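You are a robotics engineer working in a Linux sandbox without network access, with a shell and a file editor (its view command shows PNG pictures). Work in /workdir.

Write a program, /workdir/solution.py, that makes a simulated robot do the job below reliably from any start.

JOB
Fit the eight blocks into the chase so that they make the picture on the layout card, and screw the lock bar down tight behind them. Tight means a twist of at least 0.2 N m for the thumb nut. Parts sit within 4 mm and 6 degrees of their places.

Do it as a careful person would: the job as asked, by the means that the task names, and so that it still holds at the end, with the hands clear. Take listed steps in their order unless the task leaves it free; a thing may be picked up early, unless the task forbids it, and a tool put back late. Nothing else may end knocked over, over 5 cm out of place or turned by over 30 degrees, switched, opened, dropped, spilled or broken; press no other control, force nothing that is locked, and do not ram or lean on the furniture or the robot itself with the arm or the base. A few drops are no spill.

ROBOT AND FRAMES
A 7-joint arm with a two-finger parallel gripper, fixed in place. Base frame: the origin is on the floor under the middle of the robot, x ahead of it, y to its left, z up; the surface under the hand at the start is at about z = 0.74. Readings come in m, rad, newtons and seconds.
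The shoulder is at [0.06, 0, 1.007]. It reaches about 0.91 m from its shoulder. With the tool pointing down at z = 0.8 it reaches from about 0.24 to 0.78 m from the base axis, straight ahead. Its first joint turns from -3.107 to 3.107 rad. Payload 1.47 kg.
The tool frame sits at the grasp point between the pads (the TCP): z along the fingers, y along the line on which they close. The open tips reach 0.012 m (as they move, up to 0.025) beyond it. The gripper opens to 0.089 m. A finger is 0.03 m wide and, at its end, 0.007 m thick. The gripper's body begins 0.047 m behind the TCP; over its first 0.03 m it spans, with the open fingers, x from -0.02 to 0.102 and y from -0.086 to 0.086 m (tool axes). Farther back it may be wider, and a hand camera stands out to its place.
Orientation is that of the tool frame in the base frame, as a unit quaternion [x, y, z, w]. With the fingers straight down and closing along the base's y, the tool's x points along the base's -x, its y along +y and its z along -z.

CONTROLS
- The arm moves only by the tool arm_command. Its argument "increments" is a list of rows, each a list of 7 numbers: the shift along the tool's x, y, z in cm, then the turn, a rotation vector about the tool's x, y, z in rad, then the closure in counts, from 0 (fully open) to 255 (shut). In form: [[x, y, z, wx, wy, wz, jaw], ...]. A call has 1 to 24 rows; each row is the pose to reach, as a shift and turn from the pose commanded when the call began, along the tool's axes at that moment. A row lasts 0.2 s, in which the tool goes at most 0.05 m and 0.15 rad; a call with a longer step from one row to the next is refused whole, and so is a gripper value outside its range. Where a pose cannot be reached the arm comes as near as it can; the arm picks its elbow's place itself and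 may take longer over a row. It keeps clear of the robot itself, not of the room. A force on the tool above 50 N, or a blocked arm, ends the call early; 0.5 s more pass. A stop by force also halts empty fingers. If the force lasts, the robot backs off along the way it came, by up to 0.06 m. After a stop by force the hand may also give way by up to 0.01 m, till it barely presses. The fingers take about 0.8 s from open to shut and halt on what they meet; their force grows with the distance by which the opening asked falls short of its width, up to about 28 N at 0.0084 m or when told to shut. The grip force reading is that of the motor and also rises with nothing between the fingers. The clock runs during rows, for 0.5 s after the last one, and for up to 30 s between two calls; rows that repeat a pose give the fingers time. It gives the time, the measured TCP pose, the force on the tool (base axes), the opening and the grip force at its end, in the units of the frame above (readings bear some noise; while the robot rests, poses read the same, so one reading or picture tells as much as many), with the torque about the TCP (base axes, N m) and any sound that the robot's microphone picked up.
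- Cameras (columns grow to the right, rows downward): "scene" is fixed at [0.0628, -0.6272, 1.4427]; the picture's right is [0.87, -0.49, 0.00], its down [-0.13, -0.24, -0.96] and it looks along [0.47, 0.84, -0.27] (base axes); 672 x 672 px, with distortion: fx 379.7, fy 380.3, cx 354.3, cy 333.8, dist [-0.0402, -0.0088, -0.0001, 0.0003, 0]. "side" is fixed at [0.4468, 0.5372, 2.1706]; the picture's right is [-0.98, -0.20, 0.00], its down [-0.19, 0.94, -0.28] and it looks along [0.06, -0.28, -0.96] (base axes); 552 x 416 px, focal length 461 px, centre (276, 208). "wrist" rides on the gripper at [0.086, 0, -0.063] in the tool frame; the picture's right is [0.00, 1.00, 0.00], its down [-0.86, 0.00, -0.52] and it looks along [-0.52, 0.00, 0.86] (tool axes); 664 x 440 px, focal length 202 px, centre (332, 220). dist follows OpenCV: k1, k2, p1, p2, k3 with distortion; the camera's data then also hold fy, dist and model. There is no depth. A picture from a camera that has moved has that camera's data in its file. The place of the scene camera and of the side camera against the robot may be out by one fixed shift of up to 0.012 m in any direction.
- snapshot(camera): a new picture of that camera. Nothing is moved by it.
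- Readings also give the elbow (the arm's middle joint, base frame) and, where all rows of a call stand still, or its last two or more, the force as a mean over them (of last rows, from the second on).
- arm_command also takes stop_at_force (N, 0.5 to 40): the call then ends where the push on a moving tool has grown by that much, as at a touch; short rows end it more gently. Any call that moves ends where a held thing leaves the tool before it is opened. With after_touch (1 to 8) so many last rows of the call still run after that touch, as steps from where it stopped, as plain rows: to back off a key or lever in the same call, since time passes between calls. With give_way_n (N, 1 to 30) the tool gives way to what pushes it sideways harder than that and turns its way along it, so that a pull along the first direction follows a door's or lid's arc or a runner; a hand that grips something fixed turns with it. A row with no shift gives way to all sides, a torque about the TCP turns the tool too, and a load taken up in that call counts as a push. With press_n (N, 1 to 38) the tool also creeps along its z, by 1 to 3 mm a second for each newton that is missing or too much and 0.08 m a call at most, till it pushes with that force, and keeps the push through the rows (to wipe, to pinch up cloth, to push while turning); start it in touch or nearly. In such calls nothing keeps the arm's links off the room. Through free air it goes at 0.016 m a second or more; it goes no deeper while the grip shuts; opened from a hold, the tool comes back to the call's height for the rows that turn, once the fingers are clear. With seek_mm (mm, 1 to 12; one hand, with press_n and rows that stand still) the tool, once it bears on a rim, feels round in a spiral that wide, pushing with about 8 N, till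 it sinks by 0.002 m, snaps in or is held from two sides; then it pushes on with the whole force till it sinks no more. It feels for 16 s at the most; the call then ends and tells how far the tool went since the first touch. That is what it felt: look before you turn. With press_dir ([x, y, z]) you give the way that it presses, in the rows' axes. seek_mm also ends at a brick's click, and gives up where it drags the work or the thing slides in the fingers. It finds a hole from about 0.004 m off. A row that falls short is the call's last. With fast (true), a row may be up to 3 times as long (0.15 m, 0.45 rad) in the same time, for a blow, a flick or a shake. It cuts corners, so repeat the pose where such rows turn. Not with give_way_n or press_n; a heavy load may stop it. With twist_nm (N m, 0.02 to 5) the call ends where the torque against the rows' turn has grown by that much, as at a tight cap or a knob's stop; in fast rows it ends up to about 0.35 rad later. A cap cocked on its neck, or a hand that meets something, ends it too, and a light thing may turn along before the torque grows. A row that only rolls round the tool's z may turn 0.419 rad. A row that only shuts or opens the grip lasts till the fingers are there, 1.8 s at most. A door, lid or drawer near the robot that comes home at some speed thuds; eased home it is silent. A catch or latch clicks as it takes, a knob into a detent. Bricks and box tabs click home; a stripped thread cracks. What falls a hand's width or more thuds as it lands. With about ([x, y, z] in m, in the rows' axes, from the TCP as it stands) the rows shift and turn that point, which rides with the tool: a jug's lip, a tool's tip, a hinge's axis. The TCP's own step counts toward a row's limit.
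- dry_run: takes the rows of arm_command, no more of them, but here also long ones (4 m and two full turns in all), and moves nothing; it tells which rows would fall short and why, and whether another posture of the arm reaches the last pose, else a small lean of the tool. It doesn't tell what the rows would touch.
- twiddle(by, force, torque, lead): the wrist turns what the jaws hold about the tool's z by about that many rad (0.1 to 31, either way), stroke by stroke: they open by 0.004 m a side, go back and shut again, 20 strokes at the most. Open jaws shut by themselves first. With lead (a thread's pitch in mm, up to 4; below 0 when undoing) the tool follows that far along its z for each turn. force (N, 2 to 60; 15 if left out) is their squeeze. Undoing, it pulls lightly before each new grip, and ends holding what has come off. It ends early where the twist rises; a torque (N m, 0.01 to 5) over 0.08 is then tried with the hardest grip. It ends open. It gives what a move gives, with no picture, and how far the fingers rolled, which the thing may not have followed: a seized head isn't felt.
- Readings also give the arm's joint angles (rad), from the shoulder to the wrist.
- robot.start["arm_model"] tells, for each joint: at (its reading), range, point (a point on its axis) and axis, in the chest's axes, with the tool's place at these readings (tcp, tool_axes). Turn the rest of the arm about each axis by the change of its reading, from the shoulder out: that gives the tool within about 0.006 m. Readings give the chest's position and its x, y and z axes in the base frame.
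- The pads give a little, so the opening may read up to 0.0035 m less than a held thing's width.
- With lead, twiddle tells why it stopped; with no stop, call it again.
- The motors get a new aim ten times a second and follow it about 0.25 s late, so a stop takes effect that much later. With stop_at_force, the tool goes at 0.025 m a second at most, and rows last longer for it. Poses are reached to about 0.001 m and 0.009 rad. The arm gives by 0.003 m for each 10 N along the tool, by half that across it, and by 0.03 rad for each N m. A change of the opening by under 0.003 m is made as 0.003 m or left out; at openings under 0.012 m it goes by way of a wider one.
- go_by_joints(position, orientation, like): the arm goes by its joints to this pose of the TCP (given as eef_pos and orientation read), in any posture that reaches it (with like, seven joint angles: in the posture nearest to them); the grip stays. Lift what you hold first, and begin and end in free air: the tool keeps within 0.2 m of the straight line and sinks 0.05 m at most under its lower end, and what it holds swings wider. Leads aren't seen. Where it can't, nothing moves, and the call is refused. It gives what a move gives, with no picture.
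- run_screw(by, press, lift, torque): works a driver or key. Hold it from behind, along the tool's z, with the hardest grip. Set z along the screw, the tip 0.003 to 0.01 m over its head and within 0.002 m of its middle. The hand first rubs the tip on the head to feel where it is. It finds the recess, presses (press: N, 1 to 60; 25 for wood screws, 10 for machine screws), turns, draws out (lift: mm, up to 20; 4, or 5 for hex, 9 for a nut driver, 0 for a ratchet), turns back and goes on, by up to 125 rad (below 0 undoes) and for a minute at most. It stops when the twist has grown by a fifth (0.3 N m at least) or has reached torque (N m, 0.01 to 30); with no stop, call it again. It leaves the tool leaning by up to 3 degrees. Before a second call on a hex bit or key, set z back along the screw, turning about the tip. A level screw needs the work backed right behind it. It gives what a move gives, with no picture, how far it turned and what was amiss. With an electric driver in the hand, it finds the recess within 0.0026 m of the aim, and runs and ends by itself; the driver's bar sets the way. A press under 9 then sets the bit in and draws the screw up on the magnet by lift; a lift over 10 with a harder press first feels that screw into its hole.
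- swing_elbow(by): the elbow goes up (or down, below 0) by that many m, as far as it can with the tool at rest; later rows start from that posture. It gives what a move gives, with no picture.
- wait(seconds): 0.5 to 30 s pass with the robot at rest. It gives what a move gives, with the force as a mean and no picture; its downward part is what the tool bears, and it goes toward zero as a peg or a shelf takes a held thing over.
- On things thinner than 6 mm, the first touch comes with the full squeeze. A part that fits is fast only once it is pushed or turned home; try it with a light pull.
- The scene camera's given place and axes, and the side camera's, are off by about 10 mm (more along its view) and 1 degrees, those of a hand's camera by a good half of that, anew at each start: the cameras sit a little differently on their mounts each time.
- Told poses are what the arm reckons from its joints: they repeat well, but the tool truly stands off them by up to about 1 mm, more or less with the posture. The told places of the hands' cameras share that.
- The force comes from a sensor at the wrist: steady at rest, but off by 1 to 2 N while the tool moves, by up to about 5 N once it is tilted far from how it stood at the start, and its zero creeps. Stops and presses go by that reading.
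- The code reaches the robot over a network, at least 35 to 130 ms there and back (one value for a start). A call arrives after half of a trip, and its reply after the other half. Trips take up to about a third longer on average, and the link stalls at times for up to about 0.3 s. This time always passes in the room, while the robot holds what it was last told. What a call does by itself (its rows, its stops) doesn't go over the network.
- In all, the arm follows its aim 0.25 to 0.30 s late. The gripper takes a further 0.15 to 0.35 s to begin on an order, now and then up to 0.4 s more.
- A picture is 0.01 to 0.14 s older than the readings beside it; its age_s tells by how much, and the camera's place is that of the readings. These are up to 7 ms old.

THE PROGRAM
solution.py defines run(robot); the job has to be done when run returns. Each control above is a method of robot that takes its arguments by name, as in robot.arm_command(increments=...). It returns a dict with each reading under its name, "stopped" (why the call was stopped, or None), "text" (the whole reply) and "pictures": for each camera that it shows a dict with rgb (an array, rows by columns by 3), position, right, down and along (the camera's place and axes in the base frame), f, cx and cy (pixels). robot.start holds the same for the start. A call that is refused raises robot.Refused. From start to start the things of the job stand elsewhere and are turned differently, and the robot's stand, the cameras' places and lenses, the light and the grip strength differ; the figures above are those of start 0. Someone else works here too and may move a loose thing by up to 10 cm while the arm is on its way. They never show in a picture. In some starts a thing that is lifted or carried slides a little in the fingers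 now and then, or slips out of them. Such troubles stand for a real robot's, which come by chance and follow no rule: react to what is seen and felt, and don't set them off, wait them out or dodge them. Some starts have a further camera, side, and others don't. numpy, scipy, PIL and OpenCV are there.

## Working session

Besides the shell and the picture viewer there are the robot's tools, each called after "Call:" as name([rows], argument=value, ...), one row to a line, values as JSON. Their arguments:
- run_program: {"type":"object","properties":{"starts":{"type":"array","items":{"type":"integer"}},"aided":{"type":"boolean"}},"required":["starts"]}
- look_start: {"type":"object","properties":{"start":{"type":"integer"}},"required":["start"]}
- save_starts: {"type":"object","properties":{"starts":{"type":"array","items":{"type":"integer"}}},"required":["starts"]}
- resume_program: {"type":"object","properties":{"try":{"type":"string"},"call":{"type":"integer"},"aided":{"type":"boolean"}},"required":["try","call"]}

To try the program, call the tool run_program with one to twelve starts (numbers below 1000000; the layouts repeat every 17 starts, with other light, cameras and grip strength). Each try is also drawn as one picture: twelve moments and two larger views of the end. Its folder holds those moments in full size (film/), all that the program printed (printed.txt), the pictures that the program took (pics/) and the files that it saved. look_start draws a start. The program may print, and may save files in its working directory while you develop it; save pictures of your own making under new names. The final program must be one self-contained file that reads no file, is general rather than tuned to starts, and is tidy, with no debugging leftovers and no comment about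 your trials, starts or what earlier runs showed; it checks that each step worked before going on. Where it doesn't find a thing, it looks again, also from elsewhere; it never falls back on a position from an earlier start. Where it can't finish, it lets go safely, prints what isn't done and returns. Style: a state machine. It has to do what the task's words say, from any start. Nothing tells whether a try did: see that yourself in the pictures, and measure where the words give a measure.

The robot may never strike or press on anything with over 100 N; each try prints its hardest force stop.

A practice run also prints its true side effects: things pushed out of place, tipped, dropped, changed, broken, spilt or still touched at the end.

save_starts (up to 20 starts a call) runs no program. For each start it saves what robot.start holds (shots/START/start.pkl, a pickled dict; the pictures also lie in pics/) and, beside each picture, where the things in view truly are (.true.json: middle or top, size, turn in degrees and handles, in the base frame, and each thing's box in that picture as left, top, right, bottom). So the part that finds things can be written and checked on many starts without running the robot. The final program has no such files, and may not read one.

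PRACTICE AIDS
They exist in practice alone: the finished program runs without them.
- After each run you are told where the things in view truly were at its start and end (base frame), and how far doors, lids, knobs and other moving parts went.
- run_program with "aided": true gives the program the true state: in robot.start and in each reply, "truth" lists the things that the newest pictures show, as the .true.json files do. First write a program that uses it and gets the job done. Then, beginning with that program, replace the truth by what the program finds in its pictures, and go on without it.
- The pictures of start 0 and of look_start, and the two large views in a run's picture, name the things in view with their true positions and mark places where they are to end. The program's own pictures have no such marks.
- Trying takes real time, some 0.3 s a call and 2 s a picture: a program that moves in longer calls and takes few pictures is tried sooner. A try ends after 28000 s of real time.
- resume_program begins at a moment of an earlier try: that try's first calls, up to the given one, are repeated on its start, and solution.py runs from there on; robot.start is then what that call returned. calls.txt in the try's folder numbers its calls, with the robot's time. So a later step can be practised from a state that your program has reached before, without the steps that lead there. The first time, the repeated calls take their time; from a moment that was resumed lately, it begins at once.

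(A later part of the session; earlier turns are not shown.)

```bash
cd /workdir && wc -l src/*.py && cat src/10_head.py src/20_things.py
```

```text
  104 src/10_head.py
  438 src/20_things.py
  296 src/30_view.py
  231 src/40_world.py
  143 src/45_tumble.py
  158 src/50_arm.py
  225 src/60_plan.py
  517 src/70_job.py
 2112 total
"""Fit eight printing blocks into a chase and screw the lock bar down behind them.

Lengths are in metres and poses are 4 x 4 matrices. The chase frame has its origin on the
floor of the chase, at the middle of the closed end; y runs to the open end and z up.
"""
import itertools
from dataclasses import dataclass, replace
from functools import cached_property, lru_cache

import cv2
import numpy as np
from scipy.ndimage import gaussian_filter1d
from scipy.spatial import cKDTree
from scipy.spatial.transform import Rotation

MM = 0.001


class Trouble(Exception):
    """A step did not go as meant; the state machine looks again and goes on from there."""


# --------------------------------------------------------------------------- poses

def shift(x=0.0, y=0.0, z=0.0, yaw=0.0):
    c, s = np.cos(yaw), np.sin(yaw)
    return np.array([[c, -s, 0, x], [s, c, 0, y], [0, 0, 1, z], [0, 0, 0, 1.0]])


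def rigid(axes, origin):
    pose = np.eye(4)
    pose[:3, :3], pose[:3, 3] = axes, origin
    return pose


def nudge(six):
    """The pose made of a shift and a rotation vector."""
    return rigid(cv2.Rodrigues(np.array(six[3:6], float))[0], six[:3])


def six_of(pose):
    return np.r_[pose[:3, 3], Rotation.from_matrix(pose[:3, :3]).as_rotvec()]


def inverse(pose):
    return rigid(pose[:3, :3].T, -pose[:3, :3].T @ pose[:3, 3])


def carry(pose, points):
    return np.asarray(points) @ pose[:3, :3].T + pose[:3, 3]


def yaw_of(pose):
    return np.arctan2(pose[1, 0], pose[0, 0])


def tilt_of(pose):
    return np.arccos(np.clip(pose[2, 2], -1, 1))


def wrap(angle):
    return (angle + np.pi) % (2 * np.pi) - np.pi


def direction(angle):
    return np.stack([np.cos(angle), np.sin(angle)], -1)


def between(a, b, share):
    """The pose a share of the straight way from a to b."""
    return a @ nudge(share * six_of(inverse(a) @ b))


def raised(pose, by):
    return shift(z=by) @ pose


def at_height(pose, z):
    return raised(pose, z - pose[2, 3])


def apart(a, b):
    """Level distance between two poses."""
    return np.linalg.norm(a[:2, 3] - b[:2, 3])


def box_edges(box, spacing):
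    """Points along the twelve edges of a box."""
    points = []
    for axis in range(3):
        spans = list(box)
        spans[axis] = np.linspace(*box[axis], int((box[axis, 1] - box[axis, 0]) / spacing) + 2)
        points.append(np.stack(np.meshgrid(*spans), -1).reshape(-1, 3))
    return np.vstack(points)


def box_distance(points, boxes):
    """Distance of each point from each box ((x0, x1), (y0, y1), ...); below 0 inside it."""
    out = np.maximum(boxes[..., 0] - points[:, None], points[:, None] - boxes[..., 1])
    return np.linalg.norm(np.maximum(out, 0), axis=-1) + np.minimum(out.max(-1), 0)


def mm_boxes(*boxes):
    return np.array(boxes, float) * MM


# --------------------------------------------------------------------------- the things

TABLE = 0.74
CELL = 26 * MM
UNDERSIZE = 0.2 * MM
BLOCK_TOP = 21.9 * MM
RELIEF_TOP = 23.3 * MM
BAR_TOP = 12 * MM
NUT_TOP = 23 * MM
NUT_WIDTH = 25.6 * MM
PLATE = 10 * MM
WALL_TOP = 10 * MM
INNER = 65.6 * MM
STUD_TOP = 24 * MM
STUDS = np.array([[-44, 153.2], [44, 153.2]]) * MM
NUT_PROFILE = np.array([[3, 0], [7.6, 0], [7.6, 13], [12.4, 13], [12.4, 23], [3, 23]]) * MM

PLATE_BOXES = mm_boxes(((-99.5, 99.5), (-15.8, 173), (-10, 0)))
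WALL_BOXES = mm_boxes(((-79.6, -65.6), (-14, 165), (0, 10)), ((65.6, 79.6), (-14, 165), (0, 10)),
                      ((-79.6, 79.6), (-14, 0), (0, 10)))
STUD_BOXES = mm_boxes(*[((x - 3, x + 3), (y - 3, y + 3), (0, 24)) for x, y in STUDS / MM])
BOLT_BOXES = mm_boxes(*[((x - 5, x + 5), (y - 5, y + 5), (0, 3))
                        for x in (-89, 89) for y in (-5, 162)])
CHASE_BOXES = np.vstack([PLATE_BOXES, WALL_BOXES, STUD_BOXES, BOLT_BOXES])

# The card's frame lies at the middle of its lower edge; its face leans back from there.
CARD_FACE = nudge([0, 0, 0, np.radians(62), 0, 0])
CARD_BOXES = mm_boxes(((-210, 210), (0, 300), (-20, 0)), ((-210, 210), (70, 250), (-45, 0)),
                      ((-210, 210), (85, 180), (-100, 0)), ((-210, 210), (85, 115), (-170, 0)))

# The forme as the layout card draws it, with the lock bar at the top.
LAYOUT = ("HHHQQ",
          "HZZQQ",
          "ZZBBB",
          "LLLBC",
          "SSTCC")

# Its picture, in millimetres and degrees.
# Flower: ink, middle, radii of heart, petal root and petal tip, half width, petal directions.
FLOWERS = (("purple", (-16.9, 86.0), 7.2, 9.6, 42.5, 8.7,
            (13.8, 56.3, 103.2, 147.6, 189.1, 235.9, 279.1, 322.9)),
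           ("pink", (46, 112), 3.4, 4.6, 16.9, 5.1, (26.8, 103.3, 174.9, 243.2, 317.5)),
           ("blue", (-45, 18), 2.9, 4.3, 15.7, 3.8, (2.0, 57.5, 123.1, 179.9, 241.3, 299.7)))
DOTS = (("blue", (20, 123), 3.5), ("orange", (-57, 45), 3.5), ("pink", (55, 32), 4.5))
LEAVES = (((-34.9, 33.4), (-6.5, 32.4), 5.6), ((-20.1, 7.5), (2.3, 14.7), 4.4),
          ((13.2, 8.4), (56.9, 14.2), 8.2), ((25.0, 41.7), (45.5, 22.6), 5.4),
          ((39.1, 62.1), (60.5, 73.8), 4.7))
STEMS = (((12.7, 2.1), (-1.5, 28.4), (-7.4, 46.0)),
         ((2.7, 25.2), (19.4, 39.3), (35.8, 61.6), (45.5, 95.2)))
PETAL = ((0, 0.06), (0.25, 0.56), (0.5, 0.95), (0.68, 0.99), (0.82, 0.8), (0.93, 0.52), (1, 0.13))
LEAF = ((0, 0.17), (0.15, 0.71), (0.32, 0.93), (0.5, 1), (0.68, 0.94), (0.85, 0.64), (1, 0.14))

# Colours as they look once the camera is balanced on the table top.
PAINTS = {"table": (70, 120, 120), "cream": (183, 187, 155), "wood": (80, 72, 48),
          "purple": (93, 71, 153), "pink": (185, 90, 130), "blue": (58, 108, 170),
          "green": (60, 124, 76), "orange": (185, 145, 55), "red": (153, 73, 64),
          "steel": (150, 170, 175), "dark": (52, 60, 62), "paper": (185, 205, 193),
          "brass": (115, 100, 41), "gleam": (215, 215, 115), "tan": (175, 150, 100)}
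BARE = ("table", "steel", "dark", "paper")
BRASSY = ("brass", "gleam", "orange", "cream", "wood", "tan")

# The kinds of surface, each with the paints that it may show.
SURFACES = {"bare": BARE, "wood": ("wood", "tan", "brass"), "cream": ("cream", "gleam"),
            "brass": ("brass", "gleam", "orange"),
            **{ink: (ink,) for ink in ("purple", "pink", "blue", "green", "orange", "red")}}


def blade(root, tip, half_width, profile):
    """The anticlockwise outline of a petal, leaf or piece of stem."""
    axis = np.subtract(tip, root)
    along, width = np.array(profile).T[:, :, None]
    aside = width * half_width * np.array([-axis[1], axis[0]]) / np.linalg.norm(axis)
    return np.vstack([root + along * axis - aside, (root + along * axis + aside)[::-1]])


def disc(middle, radius, count=12):
    return middle + radius * direction(np.arange(count) * 2 * np.pi / count)


def make_picture():
    """The picture as (ink, outline in the chase frame) pairs."""
    shapes = [(ink, disc(middle, radius)) for ink, middle, radius in DOTS]
    for ink, middle, heart, root, tip, half_width, angles in FLOWERS:
        shapes.append(("orange", disc(middle, heart)))
        shapes += [(ink, blade(middle + root * way, middle + tip * way, half_width, PETAL))
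                   for way in direction(np.radians(angles))]
    shapes += [("green", blade(*leaf, LEAF)) for leaf in LEAVES]
    shapes += [("green", blade(start, end, 1.6, ((0, 1), (1, 1))))
               for stem in STEMS for start, end in zip(stem, stem[1:])]
    return [(ink, outline * MM) for ink, outline in shapes]


PICTURE = make_picture()


def ink_at(points, margin=0.0):
    """The paint that the picture has at, or within a margin of, points of the chase frame."""
    paints = np.full(len(points), "cream", object)
    for ink, outline in PICTURE:
        contour = np.float32(outline / MM)
        paints[[cv2.pointPolygonTest(contour, point, True) > -margin / MM
                for point in (points[:, :2] / MM).tolist()]] = ink
    return paints


# --------------------------------------------------------------------------- how things look
# A mark is a point on an edge of a thing. Its colour channel drops where the edge is crossed
# outward. An upright wall shows its foot when it faces the camera and its top when it does not;
# a height of NaN leaves the mark out in that case. A rim borders on what lies behind the thing.
# A pattern lists, for a thing seen from above, (weight, points, paints expected there).

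MARK = np.dtype([("point", float, 3), ("foot", float), ("along", float, 3),
                 ("outward", float, 3), ("channel", float, 3), ("rim", bool)])
WARMTH = np.array([1.0, 0.0, -1.0])
REDNESS = np.array([1.0, -0.8, 0.0])
UNTEAL = np.array([1.0, -0.5, -0.5])
DARKNESS = -np.ones(3) / 3
ANY_CONTRAST = np.zeros(3)
SURROUND = ("table", "wood", "dark", "steel")


def line_marks(start, end, top, foot, channel, rim=True, spacing=2 * MM):
    """Marks on a level edge that has the thing on its left."""
    way = np.subtract(end, start)
    length = np.linalg.norm(way)
    marks = np.zeros(int(round(length / spacing)), MARK)
    share = (np.arange(len(marks))[:, None] + 0.5) / max(len(marks), 1)
    marks["point"][:, :2], marks["point"][:, 2] = start + share * way, top
    marks["along"], marks["outward"] = np.r_[way, 0] / length, np.r_[way[1], -way[0], 0] / length
    marks["foot"], marks["channel"], marks["rim"] = foot, channel, rim
    return marks


def loop_marks(outline, *rest, **options):
    return np.concatenate([line_marks(start, end, *rest, **options)
                           for start, end in zip(outline, np.roll(outline, -1, 0))])


def lattice(x, y, spacing):
    """Points that fill a rectangle."""
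    x, y = (np.linspace(*span, max(1, int(round((span[1] - span[0]) / spacing)) + 1))
            for span in (x, y))
    return np.stack(np.meshgrid(x, y), -1).reshape(-1, 2)


def chase_marks():
    edges = [((-60, -0.2), (60, -0.2), np.nan, 0, DARKNESS, -1),
             ((-60, -13.7), (60, -13.7), WALL_TOP, np.nan, UNTEAL, 1),
             ((-35, 173), (35, 173), 0, np.nan, UNTEAL, -1)]
    for side in (-1, 1):
        edges += [((side * 99.4, -10), (side * 99.4, 168), 0, np.nan, UNTEAL, side),
                  ((side * 79.4, 15), (side * 79.4, 145), WALL_TOP, 0, DARKNESS, side),
                  ((side * 65.8, 8), (side * 65.8, 160), np.nan, 0, DARKNESS, -side)]
    return np.concatenate([line_marks(*np.array([a, b])[::way] * MM, *rest, spacing=4 * MM)
                           for a, b, *rest, way in edges])


def card_marks():
    """The lower part of the card's outline, in the frame of its face."""
    outline = np.array([[-0.21, 0.05], [-0.21, 0], [0.21, 0], [0.21, 0.05]])
    return np.concatenate([line_marks(start, end, 0, 0, np.array([1.0, -0.3, -0.3]),
                                      spacing=np.linalg.norm(end - start) / 20)
                           for start, end in zip(outline, outline[1:])])


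def strips(*rectangles, spacing):
    return np.vstack([lattice(x, y, spacing) for x, y in rectangles]) * MM


CHASE_MARKS = chase_marks()
CARD_MARKS = card_marks()
CHASE_PATTERN = [
    (2, strips(((-73, -73), (0, 155)), ((73, 73), (0, 155)), ((-60, 60), (-7, -7)), spacing=10),
     ("dark",)),
    (1, strips(((-52, 52), (15, 135)), ((-90, -90), (10, 150)), ((90, 90), (10, 150)),
               spacing=25), ("steel", "paper")),
    (1, strips(((-52, 52), (166, 166)), spacing=10), ("steel", "paper")),
    (2, strips(((-110, -110), (-10, 170)), ((110, 110), (-10, 170)), ((-90, 90), (-27, -27)),
               ((-90, 90), (184, 184)), spacing=15), ("table",))]
CARD_PATTERN = [
    (2, strips(((-200, 200), (8, 8)), spacing=12), ("paper", "steel", "cream")),
    (1, strips(((-200, 200), (-10, -10)), spacing=12), ("table",)),
    (1, strips(((-250, -226), (4, 4)), ((226, 250), (4, 4)), spacing=6), ("table",))]


@dataclass(eq=False)
class Part:
    """A loose part. Its own frame has the origin under it and the chase's axes when home.

    A tumbled part does not stand level on the table or in the chase. A lost part has no pose,
    but may have a trail: the spot where it is to be looked for first.
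    """
    name: str
    kind: str
    home: np.ndarray
    boxes: np.ndarray
    marks: np.ndarray
    pattern: list
    face: float
    pose: np.ndarray = None
    trail: np.ndarray = None
    tumbled: bool = False
    fitted: bool = False
    tight: bool = False
    tries: int = 0
    pushes: int = 0

    def found_at(self, pose, tumbled=False):
        self.pose, self.tumbled, self.trail = pose, tumbled, None

    def lose(self):
        if self.pose is not None:
            self.pose, self.trail = None, self.pose[:2, 3]
        self.fitted = self.tumbled = False

    @cached_property
    def corners(self):
        """Points along the edges of the part."""
        if self.kind == "nut":
            return np.vstack([np.c_[disc(np.zeros(2), radius, 16), np.full(16, z)]
                              for radius, z in NUT_PROFILE])
        return np.unique(body_points(self.boxes, 9 * MM), axis=0)

    def lowest(self, pose):
        return carry(pose, self.corners)[:, 2].min()


def body_points(boxes, spacing=0.013):
    return np.vstack([box_edges(box, spacing) for box in boxes])


def footprint_distance(points, boxes):
    return box_distance(points[:, :2], boxes[:, :2]).min(1)


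def surround(boxes):
    """Points a little way outside a thing's footprint."""
    span = np.stack([boxes[:, :2, 0].min(0) - 4 * MM, boxes[:, :2, 1].max(0) + 4 * MM], 1)
    points = lattice(*span, 4.5 * MM)
    return points[np.abs(footprint_distance(points, boxes) - 4.5 * MM) < 2.3 * MM]


def make_block(letter, name):
    cells = {(column, 4 - row) for row, line in enumerate(LAYOUT)
             for column, mark in enumerate(line) if mark == letter}
    middle = (np.min(list(cells), 0) + np.max(list(cells), 0)) / 2
    home = shift((middle[0] - 2) * CELL, (middle[1] + 0.5) * CELL)
    boxes, rim = [], []
    for cell in sorted(cells):
        centre = (cell - middle) * CELL
        box = np.vstack([centre[:, None] + CELL * np.array([-0.5, 0.5]), [0, BLOCK_TOP]])
        for axis, sign in ((0, -1), (0, 1), (1, -1), (1, 1)):
            normal = np.eye(2, dtype=int)[axis] * sign
            if tuple(cell + normal) not in cells:
                box[axis, (sign + 1) // 2] -= sign * UNDERSIZE
                side = centre + normal * (CELL / 2 - UNDERSIZE)
                half = np.array([-normal[1], normal[0]]) * (CELL / 2 - MM)
                rim.append(line_marks(side - half, side + half, BLOCK_TOP, 0, WARMTH,
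                                      spacing=3 * MM))
        boxes.append(box)
    boxes, rim = np.array(boxes), np.concatenate(rim)
    rim["point"][ink_at(carry(home, rim["point"]), 2 * MM) != "cream", 2] = np.nan
    inked = []
    for ink, outline in PICTURE:
        channel = np.subtract(PAINTS[ink], PAINTS["cream"])
        inked.append(loop_marks(outline - home[:2, 3], RELIEF_TOP, BLOCK_TOP,
                                channel / np.linalg.norm(channel), rim=False))
    inked = np.concatenate(inked)
    for offset in disc(np.zeros(2), 1.8 * MM, 4):
        inked = inked[footprint_distance(inked["point"][:, :2] + offset, boxes) <= 0]
    face = np.vstack([lattice(*box[:2] + [2.5 * MM, -2.5 * MM], 4 * MM) for box in boxes])
    paints = ink_at(face + home[:2, 3])
    pattern = [(np.mean(paints == paint), face[paints == paint], (paint,))
               for paint in sorted(set(paints))] + [(0.5, surround(boxes), SURROUND)]
    return Part(name, "block", home, boxes, np.concatenate([rim, inked]), pattern, BLOCK_TOP)


def make_bar():
    boxes = mm_boxes(((-64, 64), (-22, 12), (0, 12)), ((-15, 15), (-6, 6), (12, 34)))
    outline = np.array([[-64, -22], [64, -22], [64, 12], [-64, 12]]) * MM
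    holes = STUDS * [1, 0]
    marks = [loop_marks(outline, BAR_TOP, 0, REDNESS, spacing=3 * MM)]
    marks += [loop_marks(disc(hole, 3.5 * MM, 16)[::-1], BAR_TOP, BAR_TOP, REDNESS, rim=False)
              for hole in holes]
    pattern = [(2, strips(((-60, 60), (-18, 8)), spacing=8), ("red",)),
               (1, surround(boxes), SURROUND)]
    return Part("lock bar", "bar", shift(0, STUDS[0, 1]), boxes, np.concatenate(marks), pattern,
                BAR_TOP)


def make_nut(name, stud):
    boxes = mm_boxes(((-12.5, 12.5), (-5, 5), (13, 22)), ((-5, 5), (-12.5, 12.5), (13, 22)),
                     ((-9.5, 9.5), (-9.5, 9.5), (13, 22)), ((-6, 6), (-6, 6), (0, 13)))
    middle = np.zeros(2)
    marks = [loop_marks(disc(middle, 12.35 * MM, 40), NUT_TOP, np.nan, ANY_CONTRAST),
             loop_marks(disc(middle, 7.6 * MM, 30), np.nan, 0, ANY_CONTRAST),
             loop_marks(disc(middle, 3.1 * MM, 16)[::-1], NUT_TOP, NUT_TOP, -DARKNESS, rim=False,
                        spacing=MM)]
    top = np.vstack([disc(middle, 6.5 * MM), disc(middle, 9.5 * MM)])
    pattern = [(1, top, BRASSY + ("paper", "steel")), (0.5, top, BRASSY),
               (1, disc(middle, 17 * MM, 20), ("table", "dark", "red"))]
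    return Part(name, "nut", shift(*stud, BAR_TOP), boxes, np.concatenate(marks), pattern, NUT_TOP)


@lru_cache(maxsize=None)
def skin_of(part, spacing):
    """Patches that cover a part: their middles, their normals times their areas, their surfaces."""
    def cells(span):
        count = int(np.ceil((span[1] - span[0]) / spacing))
        return np.linspace(*span, 2 * count + 1)[1::2], (span[1] - span[0]) / count

    patches = []
    if part.kind == "nut":
        for start, end in zip(NUT_PROFILE, NUT_PROFILE[1:]):
            length = np.linalg.norm(end - start)
            steps, size = cells((0, length))
            for radius, z in start + steps[:, None] * (end - start) / length:
                arcs, arc = cells((0, 2 * np.pi * radius))
                out, up = (end - start) / length * size * arc
                patches += [np.r_[radius * way, z, up * way, -out]
                            for way in direction(arcs / radius)]
    else:
        for box, axis, side in itertools.product(part.boxes, range(3), range(2)):
            (rows, height), (columns, width) = cells(box[axis - 2]), cells(box[axis - 1])
            normal = np.eye(3)[axis] * (2 * side - 1)
            points = np.roll(list(itertools.product([box[axis, side]], rows, columns)), axis, 1)
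            outside = box_distance(points + 0.5 * MM * normal, part.boxes).min(1) > 0
            patches += [np.r_[point, height * width * normal] for point in points[outside]]
    points, areas = np.split(np.float32(patches), 2, 1)
    names = np.full(len(points), {"block": "wood", "bar": "red", "nut": "brass"}[part.kind], object)
    if part.kind == "block":
        names[areas[:, 2] > 0] = ink_at(carry(part.home, points[areas[:, 2] > 0]))
    return points, areas, np.array([list(SURFACES).index(name) for name in names])


def make_parts():
    """All the parts, in the order in which they go in."""
    names = (("S", "short block"), ("T", "small square block"), ("C", "corner block"),
             ("L", "long block"), ("B", "branch block"), ("Z", "zigzag block"),
             ("Q", "large square block"), ("H", "hook block"))
    return ([make_block(*entry) for entry in names]
            + [make_bar(), make_nut("left thumb nut", STUDS[0]),
               make_nut("right thumb nut", STUDS[1])])


# --------------------------------------------------------------------------- the gripper

FULL_GAP = 0.0888
DOWN = np.diag([1.0, -1, -1, 1])
PALM_BOXES = mm_boxes(((-38, 38), (-60, 60), (-180, -47)))
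HAND_BOXES = np.vstack([PALM_BOXES, mm_boxes(
    ((-52, 52), (-52, 52), (-320, -150)), ((-57, -30), (-28, 28), (-128, -86)),
    ((60, 105), (-24, 24), (-100, -47)), ((30, 70), (-14, 14), (-135, -80)))])


def tip_reach(gap):
    """How far the finger tips stand beyond the TCP: the fingers swing on parallel links."""
    return np.sqrt(0.055 ** 2 - (gap / 2 - 0.009) ** 2) - 0.0299


def finger_boxes(gap):
    tip = tip_reach(gap)
    return np.array([[[-0.015, 0.015], sorted([side * gap / 2, side * (gap / 2 + thick)]),
                      [tip - start, tip - end]] for side in (-1, 1)
                     for thick, start, end in ((0.007, 0.008, 0.0), (0.0127, 0.045, 0.0075),
                                               (0.036, 0.08, 0.04))])


@lru_cache(maxsize=None)
def hand_points(gap_mm):
    """Points on the outside of the whole hand, close together on the finger tips."""
    knuckles = 63 + 0.27 * gap_mm
    boxes = np.vstack([finger_boxes(gap_mm * MM), HAND_BOXES,
                       mm_boxes(((-20, 20), (-knuckles, knuckles), (-110, -47)))])
    return np.vstack([box_edges(box, 4 * MM if box[2, 1] > 0.01 else 0.025) for box in boxes])


def tips_at(point, yaw, gap, lean=0.0):
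    """The tool pose that puts the finger tips at a point, with the camera on the side of yaw."""
    return shift(*point, yaw) @ nudge([0, 0, 0, 0, lean, 0]) @ DOWN @ shift(z=-tip_reach(gap))


@dataclass
class Grip:
    """A way to hold a part: the tool's pose in the part's frame and the gap when shut."""
    tool: np.ndarray
    width: float
    cost: float
    opening: float = 0.0
    set_back: float = 0.0

    @property
    def lean(self):
        return np.arctan2(-self.tool[2, 0], -self.tool[2, 2])

    @property
    def yaw(self):
        return np.arctan2(self.tool[0, 1], -self.tool[1, 1])


def pinches(boxes):
    """The (middle, camera side, width, cost) of pinches on two opposite walls of some boxes."""
    balance = boxes[:, :2].mean((0, 2))
    for axis in (0, 1):
        across, along = boxes[:, axis], boxes[:, 1 - axis]
        for place in np.arange(along.mean(1).min() - 6 * MM, along.mean(1).max() + 7 * MM, 2 * MM):
            near = (along[:, 0] < place + 17 * MM) & (along[:, 1] > place - 17 * MM)
            low, high = across[near].min(), across[near].max()
            pad = place + np.arange(-14.5, 15) * MM
            under = (along[:, :1] <= pad) & (pad <= along[:, 1:])
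            faced = (under[across[:, 0] < low + MM].any(0) & under[across[:, 1] > high - MM].any(0))
            if faced.sum() >= min(19, np.ptp(along) / MM - 1):
                middle = np.roll([(low + high) / 2, place], axis)
                cost = 0.3 * abs(place - balance[1 - axis]) + (30 - faced.sum()) * MM
                for side in (0.5, 1.5):
                    yield middle, (side + axis / 2) * np.pi, high - low, cost


@lru_cache(maxsize=None)
def grips_of(part, leans):
    """The grips on a part in which the hand leans by given angles about its closing line."""
    if part.kind == "nut":
        offsets = np.arange(-6, 7, 2) * MM if max(leans) > 1 else [0.0]
        ways = [(offset * direction(yaw), yaw, NUT_WIDTH, abs(offset))
                for yaw in np.arange(24) * np.pi / 12 for offset in offsets]
    else:
        ways = list(pinches(part.boxes if part.kind == "block" else part.boxes[1:]))
    height = {"block": 12.5, "bar": 19, "nut": 8}[part.kind] * MM
    skin, grips = skin_of(part, 5 * MM)[0], []
    for (middle, yaw, width, cost), lean in itertools.product(ways, leans):
        hand = np.vstack([finger_boxes(width + MM), HAND_BOXES])
        for rise in {0.0, min(15 * abs(np.sin(lean)), 3.2) * MM}:
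            tool = tips_at([*middle, height + rise], yaw, width, lean)
            if box_distance(carry(inverse(tool), skin), hand).min() > 0:
                grips.append(Grip(tool, width, cost + rise + 0.2 * abs(lean)))
    return tuple(grips)
```

```bash
cd /workdir && cat src/60_plan.py
```

```text
# --------------------------------------------------------------------------- planning

CARRY_HEIGHT = 45 * MM
FINGER_ROOM = 2 * MM
RELEASE = 5.5 * MM
SET_BACK = 17.5 * MM
SLIGHT_LEANS = (0.0, -0.15)
LEANS = (0.0, -0.2, 0.2, -0.35, 0.35, -0.5, 0.5)
ALL_LEANS = tuple(np.radians(np.arange(-165, 181, 15)))
MOST_LEAN = np.radians(54)


def rest_tilt(part, grip):
    """The least tilt with which a held part can be put down; from a slight one it falls level."""
    hand = hand_points(round(grip.width / MM))
    cargo = carry(inverse(grip.tool), part.corners)
    slight = (0, 15, -15) if part.kind == "nut" else (0, 15, -15, 30, -30)
    for tilt in np.radians(slight + (90, -90, 105, -105, 180)):
        lean = wrap(grip.lean + tilt)
        up = -np.array([np.sin(lean), 0, np.cos(lean)])
        if abs(lean) < MOST_LEAN and (hand @ up).min() > (cargo @ up).min() + FINGER_ROOM:
            return tilt
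    return np.inf


def righting_grips(part, most_tilt=4.0):
    """Grips on a tumbled part; the nearer to upright they can bring it, the better."""
    tilts = [(grip, abs(rest_tilt(part, grip))) for grip in grips_of(part, ALL_LEANS)]
    return [replace(grip, cost=grip.cost + 0.3 * tilt) for grip, tilt in tilts if tilt < most_tilt]


class Planner:
    """Chooses grips, spots and ways that the arm reaches and that touch nothing."""

    def __init__(self, world, chain):
        self.world, self.chain = world, chain
        self.chance = np.random.default_rng(0)

    def lifted(self, part, pose):
        return raised(pose, max(35 * MM, self.world.table + CARRY_HEIGHT - part.lowest(pose)))

    def hover(self, part, pose, grip):
        """The tool pose from which the fingers come down on a part, along their own faces."""
        tool = pose @ grip.tool
        way = np.array([0, 0, 1]) - tool[:3, 1] * tool[2, 1]
        return shift(*way / way[2] * (self.lifted(part, pose) - pose)[2, 3]) @ tool

    def reaches(self, tool):
        """Whether the arm gets to a pose without winding up or flipping its wrist."""
        joints = self.chain.solve(tool) if abs(self.chain.polar(tool)[3]) < 2.7 else None
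        return joints is not None and joints[5] > 0.15

    def workable(self, part, pose, grip, opening, left_out=()):
        """Whether the hand can come down on a part at a pose and work its fingers there."""
        tool, hover = pose @ grip.tool, self.hover(part, pose, grip)
        steps = [(tool, opening), (tool, (opening + grip.width) / 2), (tool, grip.width),
                 (between(tool, hover, 0.4), opening), (hover, opening)]
        return (all(self.world.room(*step, [part, *left_out]) > FINGER_ROOM for step in steps)
                and self.reaches(tool) and self.reaches(hover))

    def goal(self, part, grip):
        return self.world.chase @ shift(y=grip.set_back) @ part.home

    def fitting_grips(self, part):
        """The grips with which a part can be put in its place."""
        if part.kind == "nut":
            return grips_of(part, (0.0,))
        grips = list(grips_of(part, SLIGHT_LEANS))
        if part.kind == "block":
            grips += [replace(grip, set_back=SET_BACK, cost=grip.cost + 0.02) for grip in grips]
        return [grip for grip in grips
                if self.workable(part, self.goal(part, grip), grip, grip.width + RELEASE)]

    def pick(self, part, pose, grips, left_out=()):
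        """The best of some grips that can be taken on a part at a pose, with its opening.

        After several tries on a part, chance has a growing say, so that another grip is tried.
        """
        def effort(grip):
            _, _, _, twist, roll, pitch = self.chain.polar(pose @ grip.tool)
            return (grip.cost + 2 * MM * abs(twist) ** 1.5 + 0.15 * np.hypot(roll, pitch)
                    + 3 * MM * max(0, part.tries - 4) * self.chance.random())

        grips = sorted((grip for grip in grips if tilt_of(pose @ grip.tool @ DOWN) < MOST_LEAN),
                       key=effort)
        for spare in (14 * MM, 8 * MM):
            for grip in grips:
                opening = min(grip.width + spare, FULL_GAP)
                if self.workable(part, pose, grip, opening, left_out):
                    return replace(grip, opening=opening)
        return None

    def clearing(self, part):
        """The part, or else a neighbour that keeps the fingers from it, with a grip to move it."""
        def grip_on(one, left_out=()):
            grips = righting_grips(one) if one.tumbled else grips_of(one, LEANS)
            return self.pick(one, one.pose, grips, left_out)

        near = [other for other in self.world.movable() if other.pose is not None
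                and other is not part and apart(other.pose, part.pose) < 0.11]
        near.sort(key=lambda other: (other.fitted, apart(other.pose, part.pose)))
        in_the_way = (other for other in near if grip_on(part, [other]))
        for one in itertools.chain([part], in_the_way, near):
            grip = grip_on(one)
            if grip is not None:
                return one, grip
        raise Trouble(f"the fingers cannot get at the {part.name}")

    def free_spots(self, part, near):
        """Spots of the open table that have room for a part, the nearest first."""
        world, size = self.world, np.abs(part.boxes[:, :2]).max()
        spots = world.chase[:2, 3] + lattice((-0.5, 0.5), (-0.5, 0.5), 0.02)
        spots = np.c_[spots, np.full(len(spots), world.table)]
        distance = np.linalg.norm((spots - self.chain.shoulder)[:, :2], axis=1)
        free = (0.33 < distance) & (distance < 0.62)
        free &= world.on_table(spots[:, None, :2] + disc(np.zeros(2), size + 0.04)).all(1)
        card, boxes = world.card_body()
        free &= box_distance(carry(inverse(card), spots), boxes).min(1) > size + 0.05
        for pose, boxes in world.part_bodies(part) + [(world.chase, PLATE_BOXES)]:
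            free &= footprint_distance(carry(inverse(pose), spots), boxes) > size + 0.035
        return sorted(spots[free], key=lambda spot: np.linalg.norm(spot - near[:3, 3]))

    def parking(self, part, grip, near):
        """A pose in which a held part can be put down, and then be taken up in a better grip."""
        tilt = np.nan_to_num(rest_tilt(part, grip), posinf=0.0)
        level = abs(tilt) < 1
        next_grips = (self.fitting_grips(part) or grips_of(part, LEANS) if level
                      else righting_grips(part, abs(tilt) - 0.1))
        twists = sorted(np.linspace(-2.4, 2.4, 9), key=abs)
        for spot in self.free_spots(part, near)[::3]:
            bearing = self.chain.polar(shift(*spot) @ DOWN)[1]
            for twist in twists:
                place, turn = shift(*spot, bearing + twist), shift(yaw=-grip.yaw)
                pose = place @ nudge([0, 0, 0, 0, tilt, 0]) @ turn
                pose = raised(pose, spot[2] - part.lowest(pose))
                if (self.workable(part, pose, grip, grip.width + RELEASE)
                        and self.pick(part, place @ turn if level else pose, next_grips)):
                    return pose
        raise Trouble(f"no free spot for the {part.name}")

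    def route(self, start, goal, gap, held=None, cargo=None):
        """Poses from a start to a goal; to get by things they pass higher or nearer the robot."""
        def room(pose):
            return self.world.room(pose, gap, [held], cargo)

        need = min(0.012, room(start) - 2 * MM, room(goal) - 2 * MM)
        first, last = self.chain.polar(start), self.chain.polar(goal)
        ways = [[first, last]]
        for lift, distance in itertools.product((0, 0.025, 0.06), (1, 0.55, 0.48, 0.41, 0.34)):
            height = max(first[2], last[2]) + lift
            inner = [np.r_[min(distance, end[0]), end[1], height, end[3:]] for end in (first, last)]
            ways.append([first, *inner, last])
        for way in ways:
            poses = [pose for leg in zip(way, way[1:]) for pose in self.chain.sweep(*leg)]
            if all(room(pose) > need for pose in poses):
                return poses
        raise Trouble("no clear way for the hand")

    def lookouts(self, spot):
        """Tool poses, in the order of the wrist's twist, from which a spot is seen closely."""
        distance, bearing = self.chain.polar(shift(*spot) @ DOWN)[:2]
        for nearer in np.arange(0, 0.25, 0.03):
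            tools = [self.chain.posed([max(distance - nearer, 0.26), bearing,
                                       self.world.table + 0.105, twist, 0, 0])
                     for twist in np.linspace(-2.1, 2.1, 15)]
            tools = [tool for tool in tools
                     if self.world.room(tool, FULL_GAP) > 0.015 and self.reaches(tool)]
            if len(tools) > 4:
                return tools
        raise Trouble("no room for a close look")

    def entry(self, part, set_back):
        """The offset from its place at which a block passes its neighbours with most room."""
        world = self.world
        offsets = lattice((-3 * MM, 3 * MM), (set_back, set_back + 5 * MM), 0.25 * MM)
        own = np.unique(body_points(part.boxes)[:, :2], axis=0) + part.home[:2, 3]
        room = np.full(len(offsets), 2.5 * MM)
        for other in world.parts:
            if other.fitted:
                local = inverse(other.pose) @ world.chase
                points = (offsets[:, None] + own).reshape(-1, 2) @ local[:2, :2].T + local[:2, 3]
                room = np.minimum(room, footprint_distance(points, other.boxes)
                                  .reshape(len(offsets), -1).min(1))
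        wanted = np.array([0, max(set_back, 2.5 * MM)])
        return offsets[np.argmax(room - 0.1 * np.abs(offsets - wanted).sum(1))]

    def twister(self, nut, yaw):
        """The tool pose that has the finger tips round the head of a nut on its stud."""
        return self.world.chase @ nut.home @ tips_at([0, 0, 16 * MM], yaw, NUT_WIDTH)

    def stroke(self, nut):
        """The widest run of hand yaws over which a nut on its stud can be turned."""
        def clear(yaw):
            tool = self.twister(nut, yaw)
            return (self.world.room(tool, NUT_WIDTH + RELEASE, [nut]) > FINGER_ROOM
                    and self.reaches(tool))

        runs = []
        for side in (0, 180):
            yaws = np.radians(side + np.arange(-45, 46, 5))
            runs += [list(run) for free, run in itertools.groupby(yaws, clear) if free]
        widest = max(runs, key=len, default=[])
        if len(widest) < 5:
            raise Trouble(f"no room to turn the {nut.name}")
        return widest[0], widest[-1]

    def pusher(self, part):
        """For a block that lags behind its place: the tool pose that has shut fingers behind it."""
        world = self.world
        x, y, z, _, _, turn = np.abs(world.offset_of(part))
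        if not (part.kind == "block" and max(x, z) < 4 * MM and y < 0.025 and turn < 0.15
                and part.pushes < 4 and world.lag_of(part) > (0.8 + 0.2 * part.pushes) * MM):
            return None
        back = part.boxes[:, 1, 1].max()
        row = part.boxes[part.boxes[:, 1, 1] > back - MM][:, 0]
        places = np.arange(row.min() + 4 * MM, row.max() - 4 * MM, 2 * MM)
        for place in sorted(places, key=lambda x: abs(x - part.boxes[:, 0].mean())):
            point = carry(inverse(world.chase) @ part.pose, [place, back + 16 * MM, 0])
            for yaw in (0, np.pi):
                tool = world.chase @ tips_at([*point[:2], 5 * MM], yaw, 0.0)
                if world.room(tool, 0.0, [part]) > FINGER_ROOM and self.reaches(tool):
                    return tool
        return None
```

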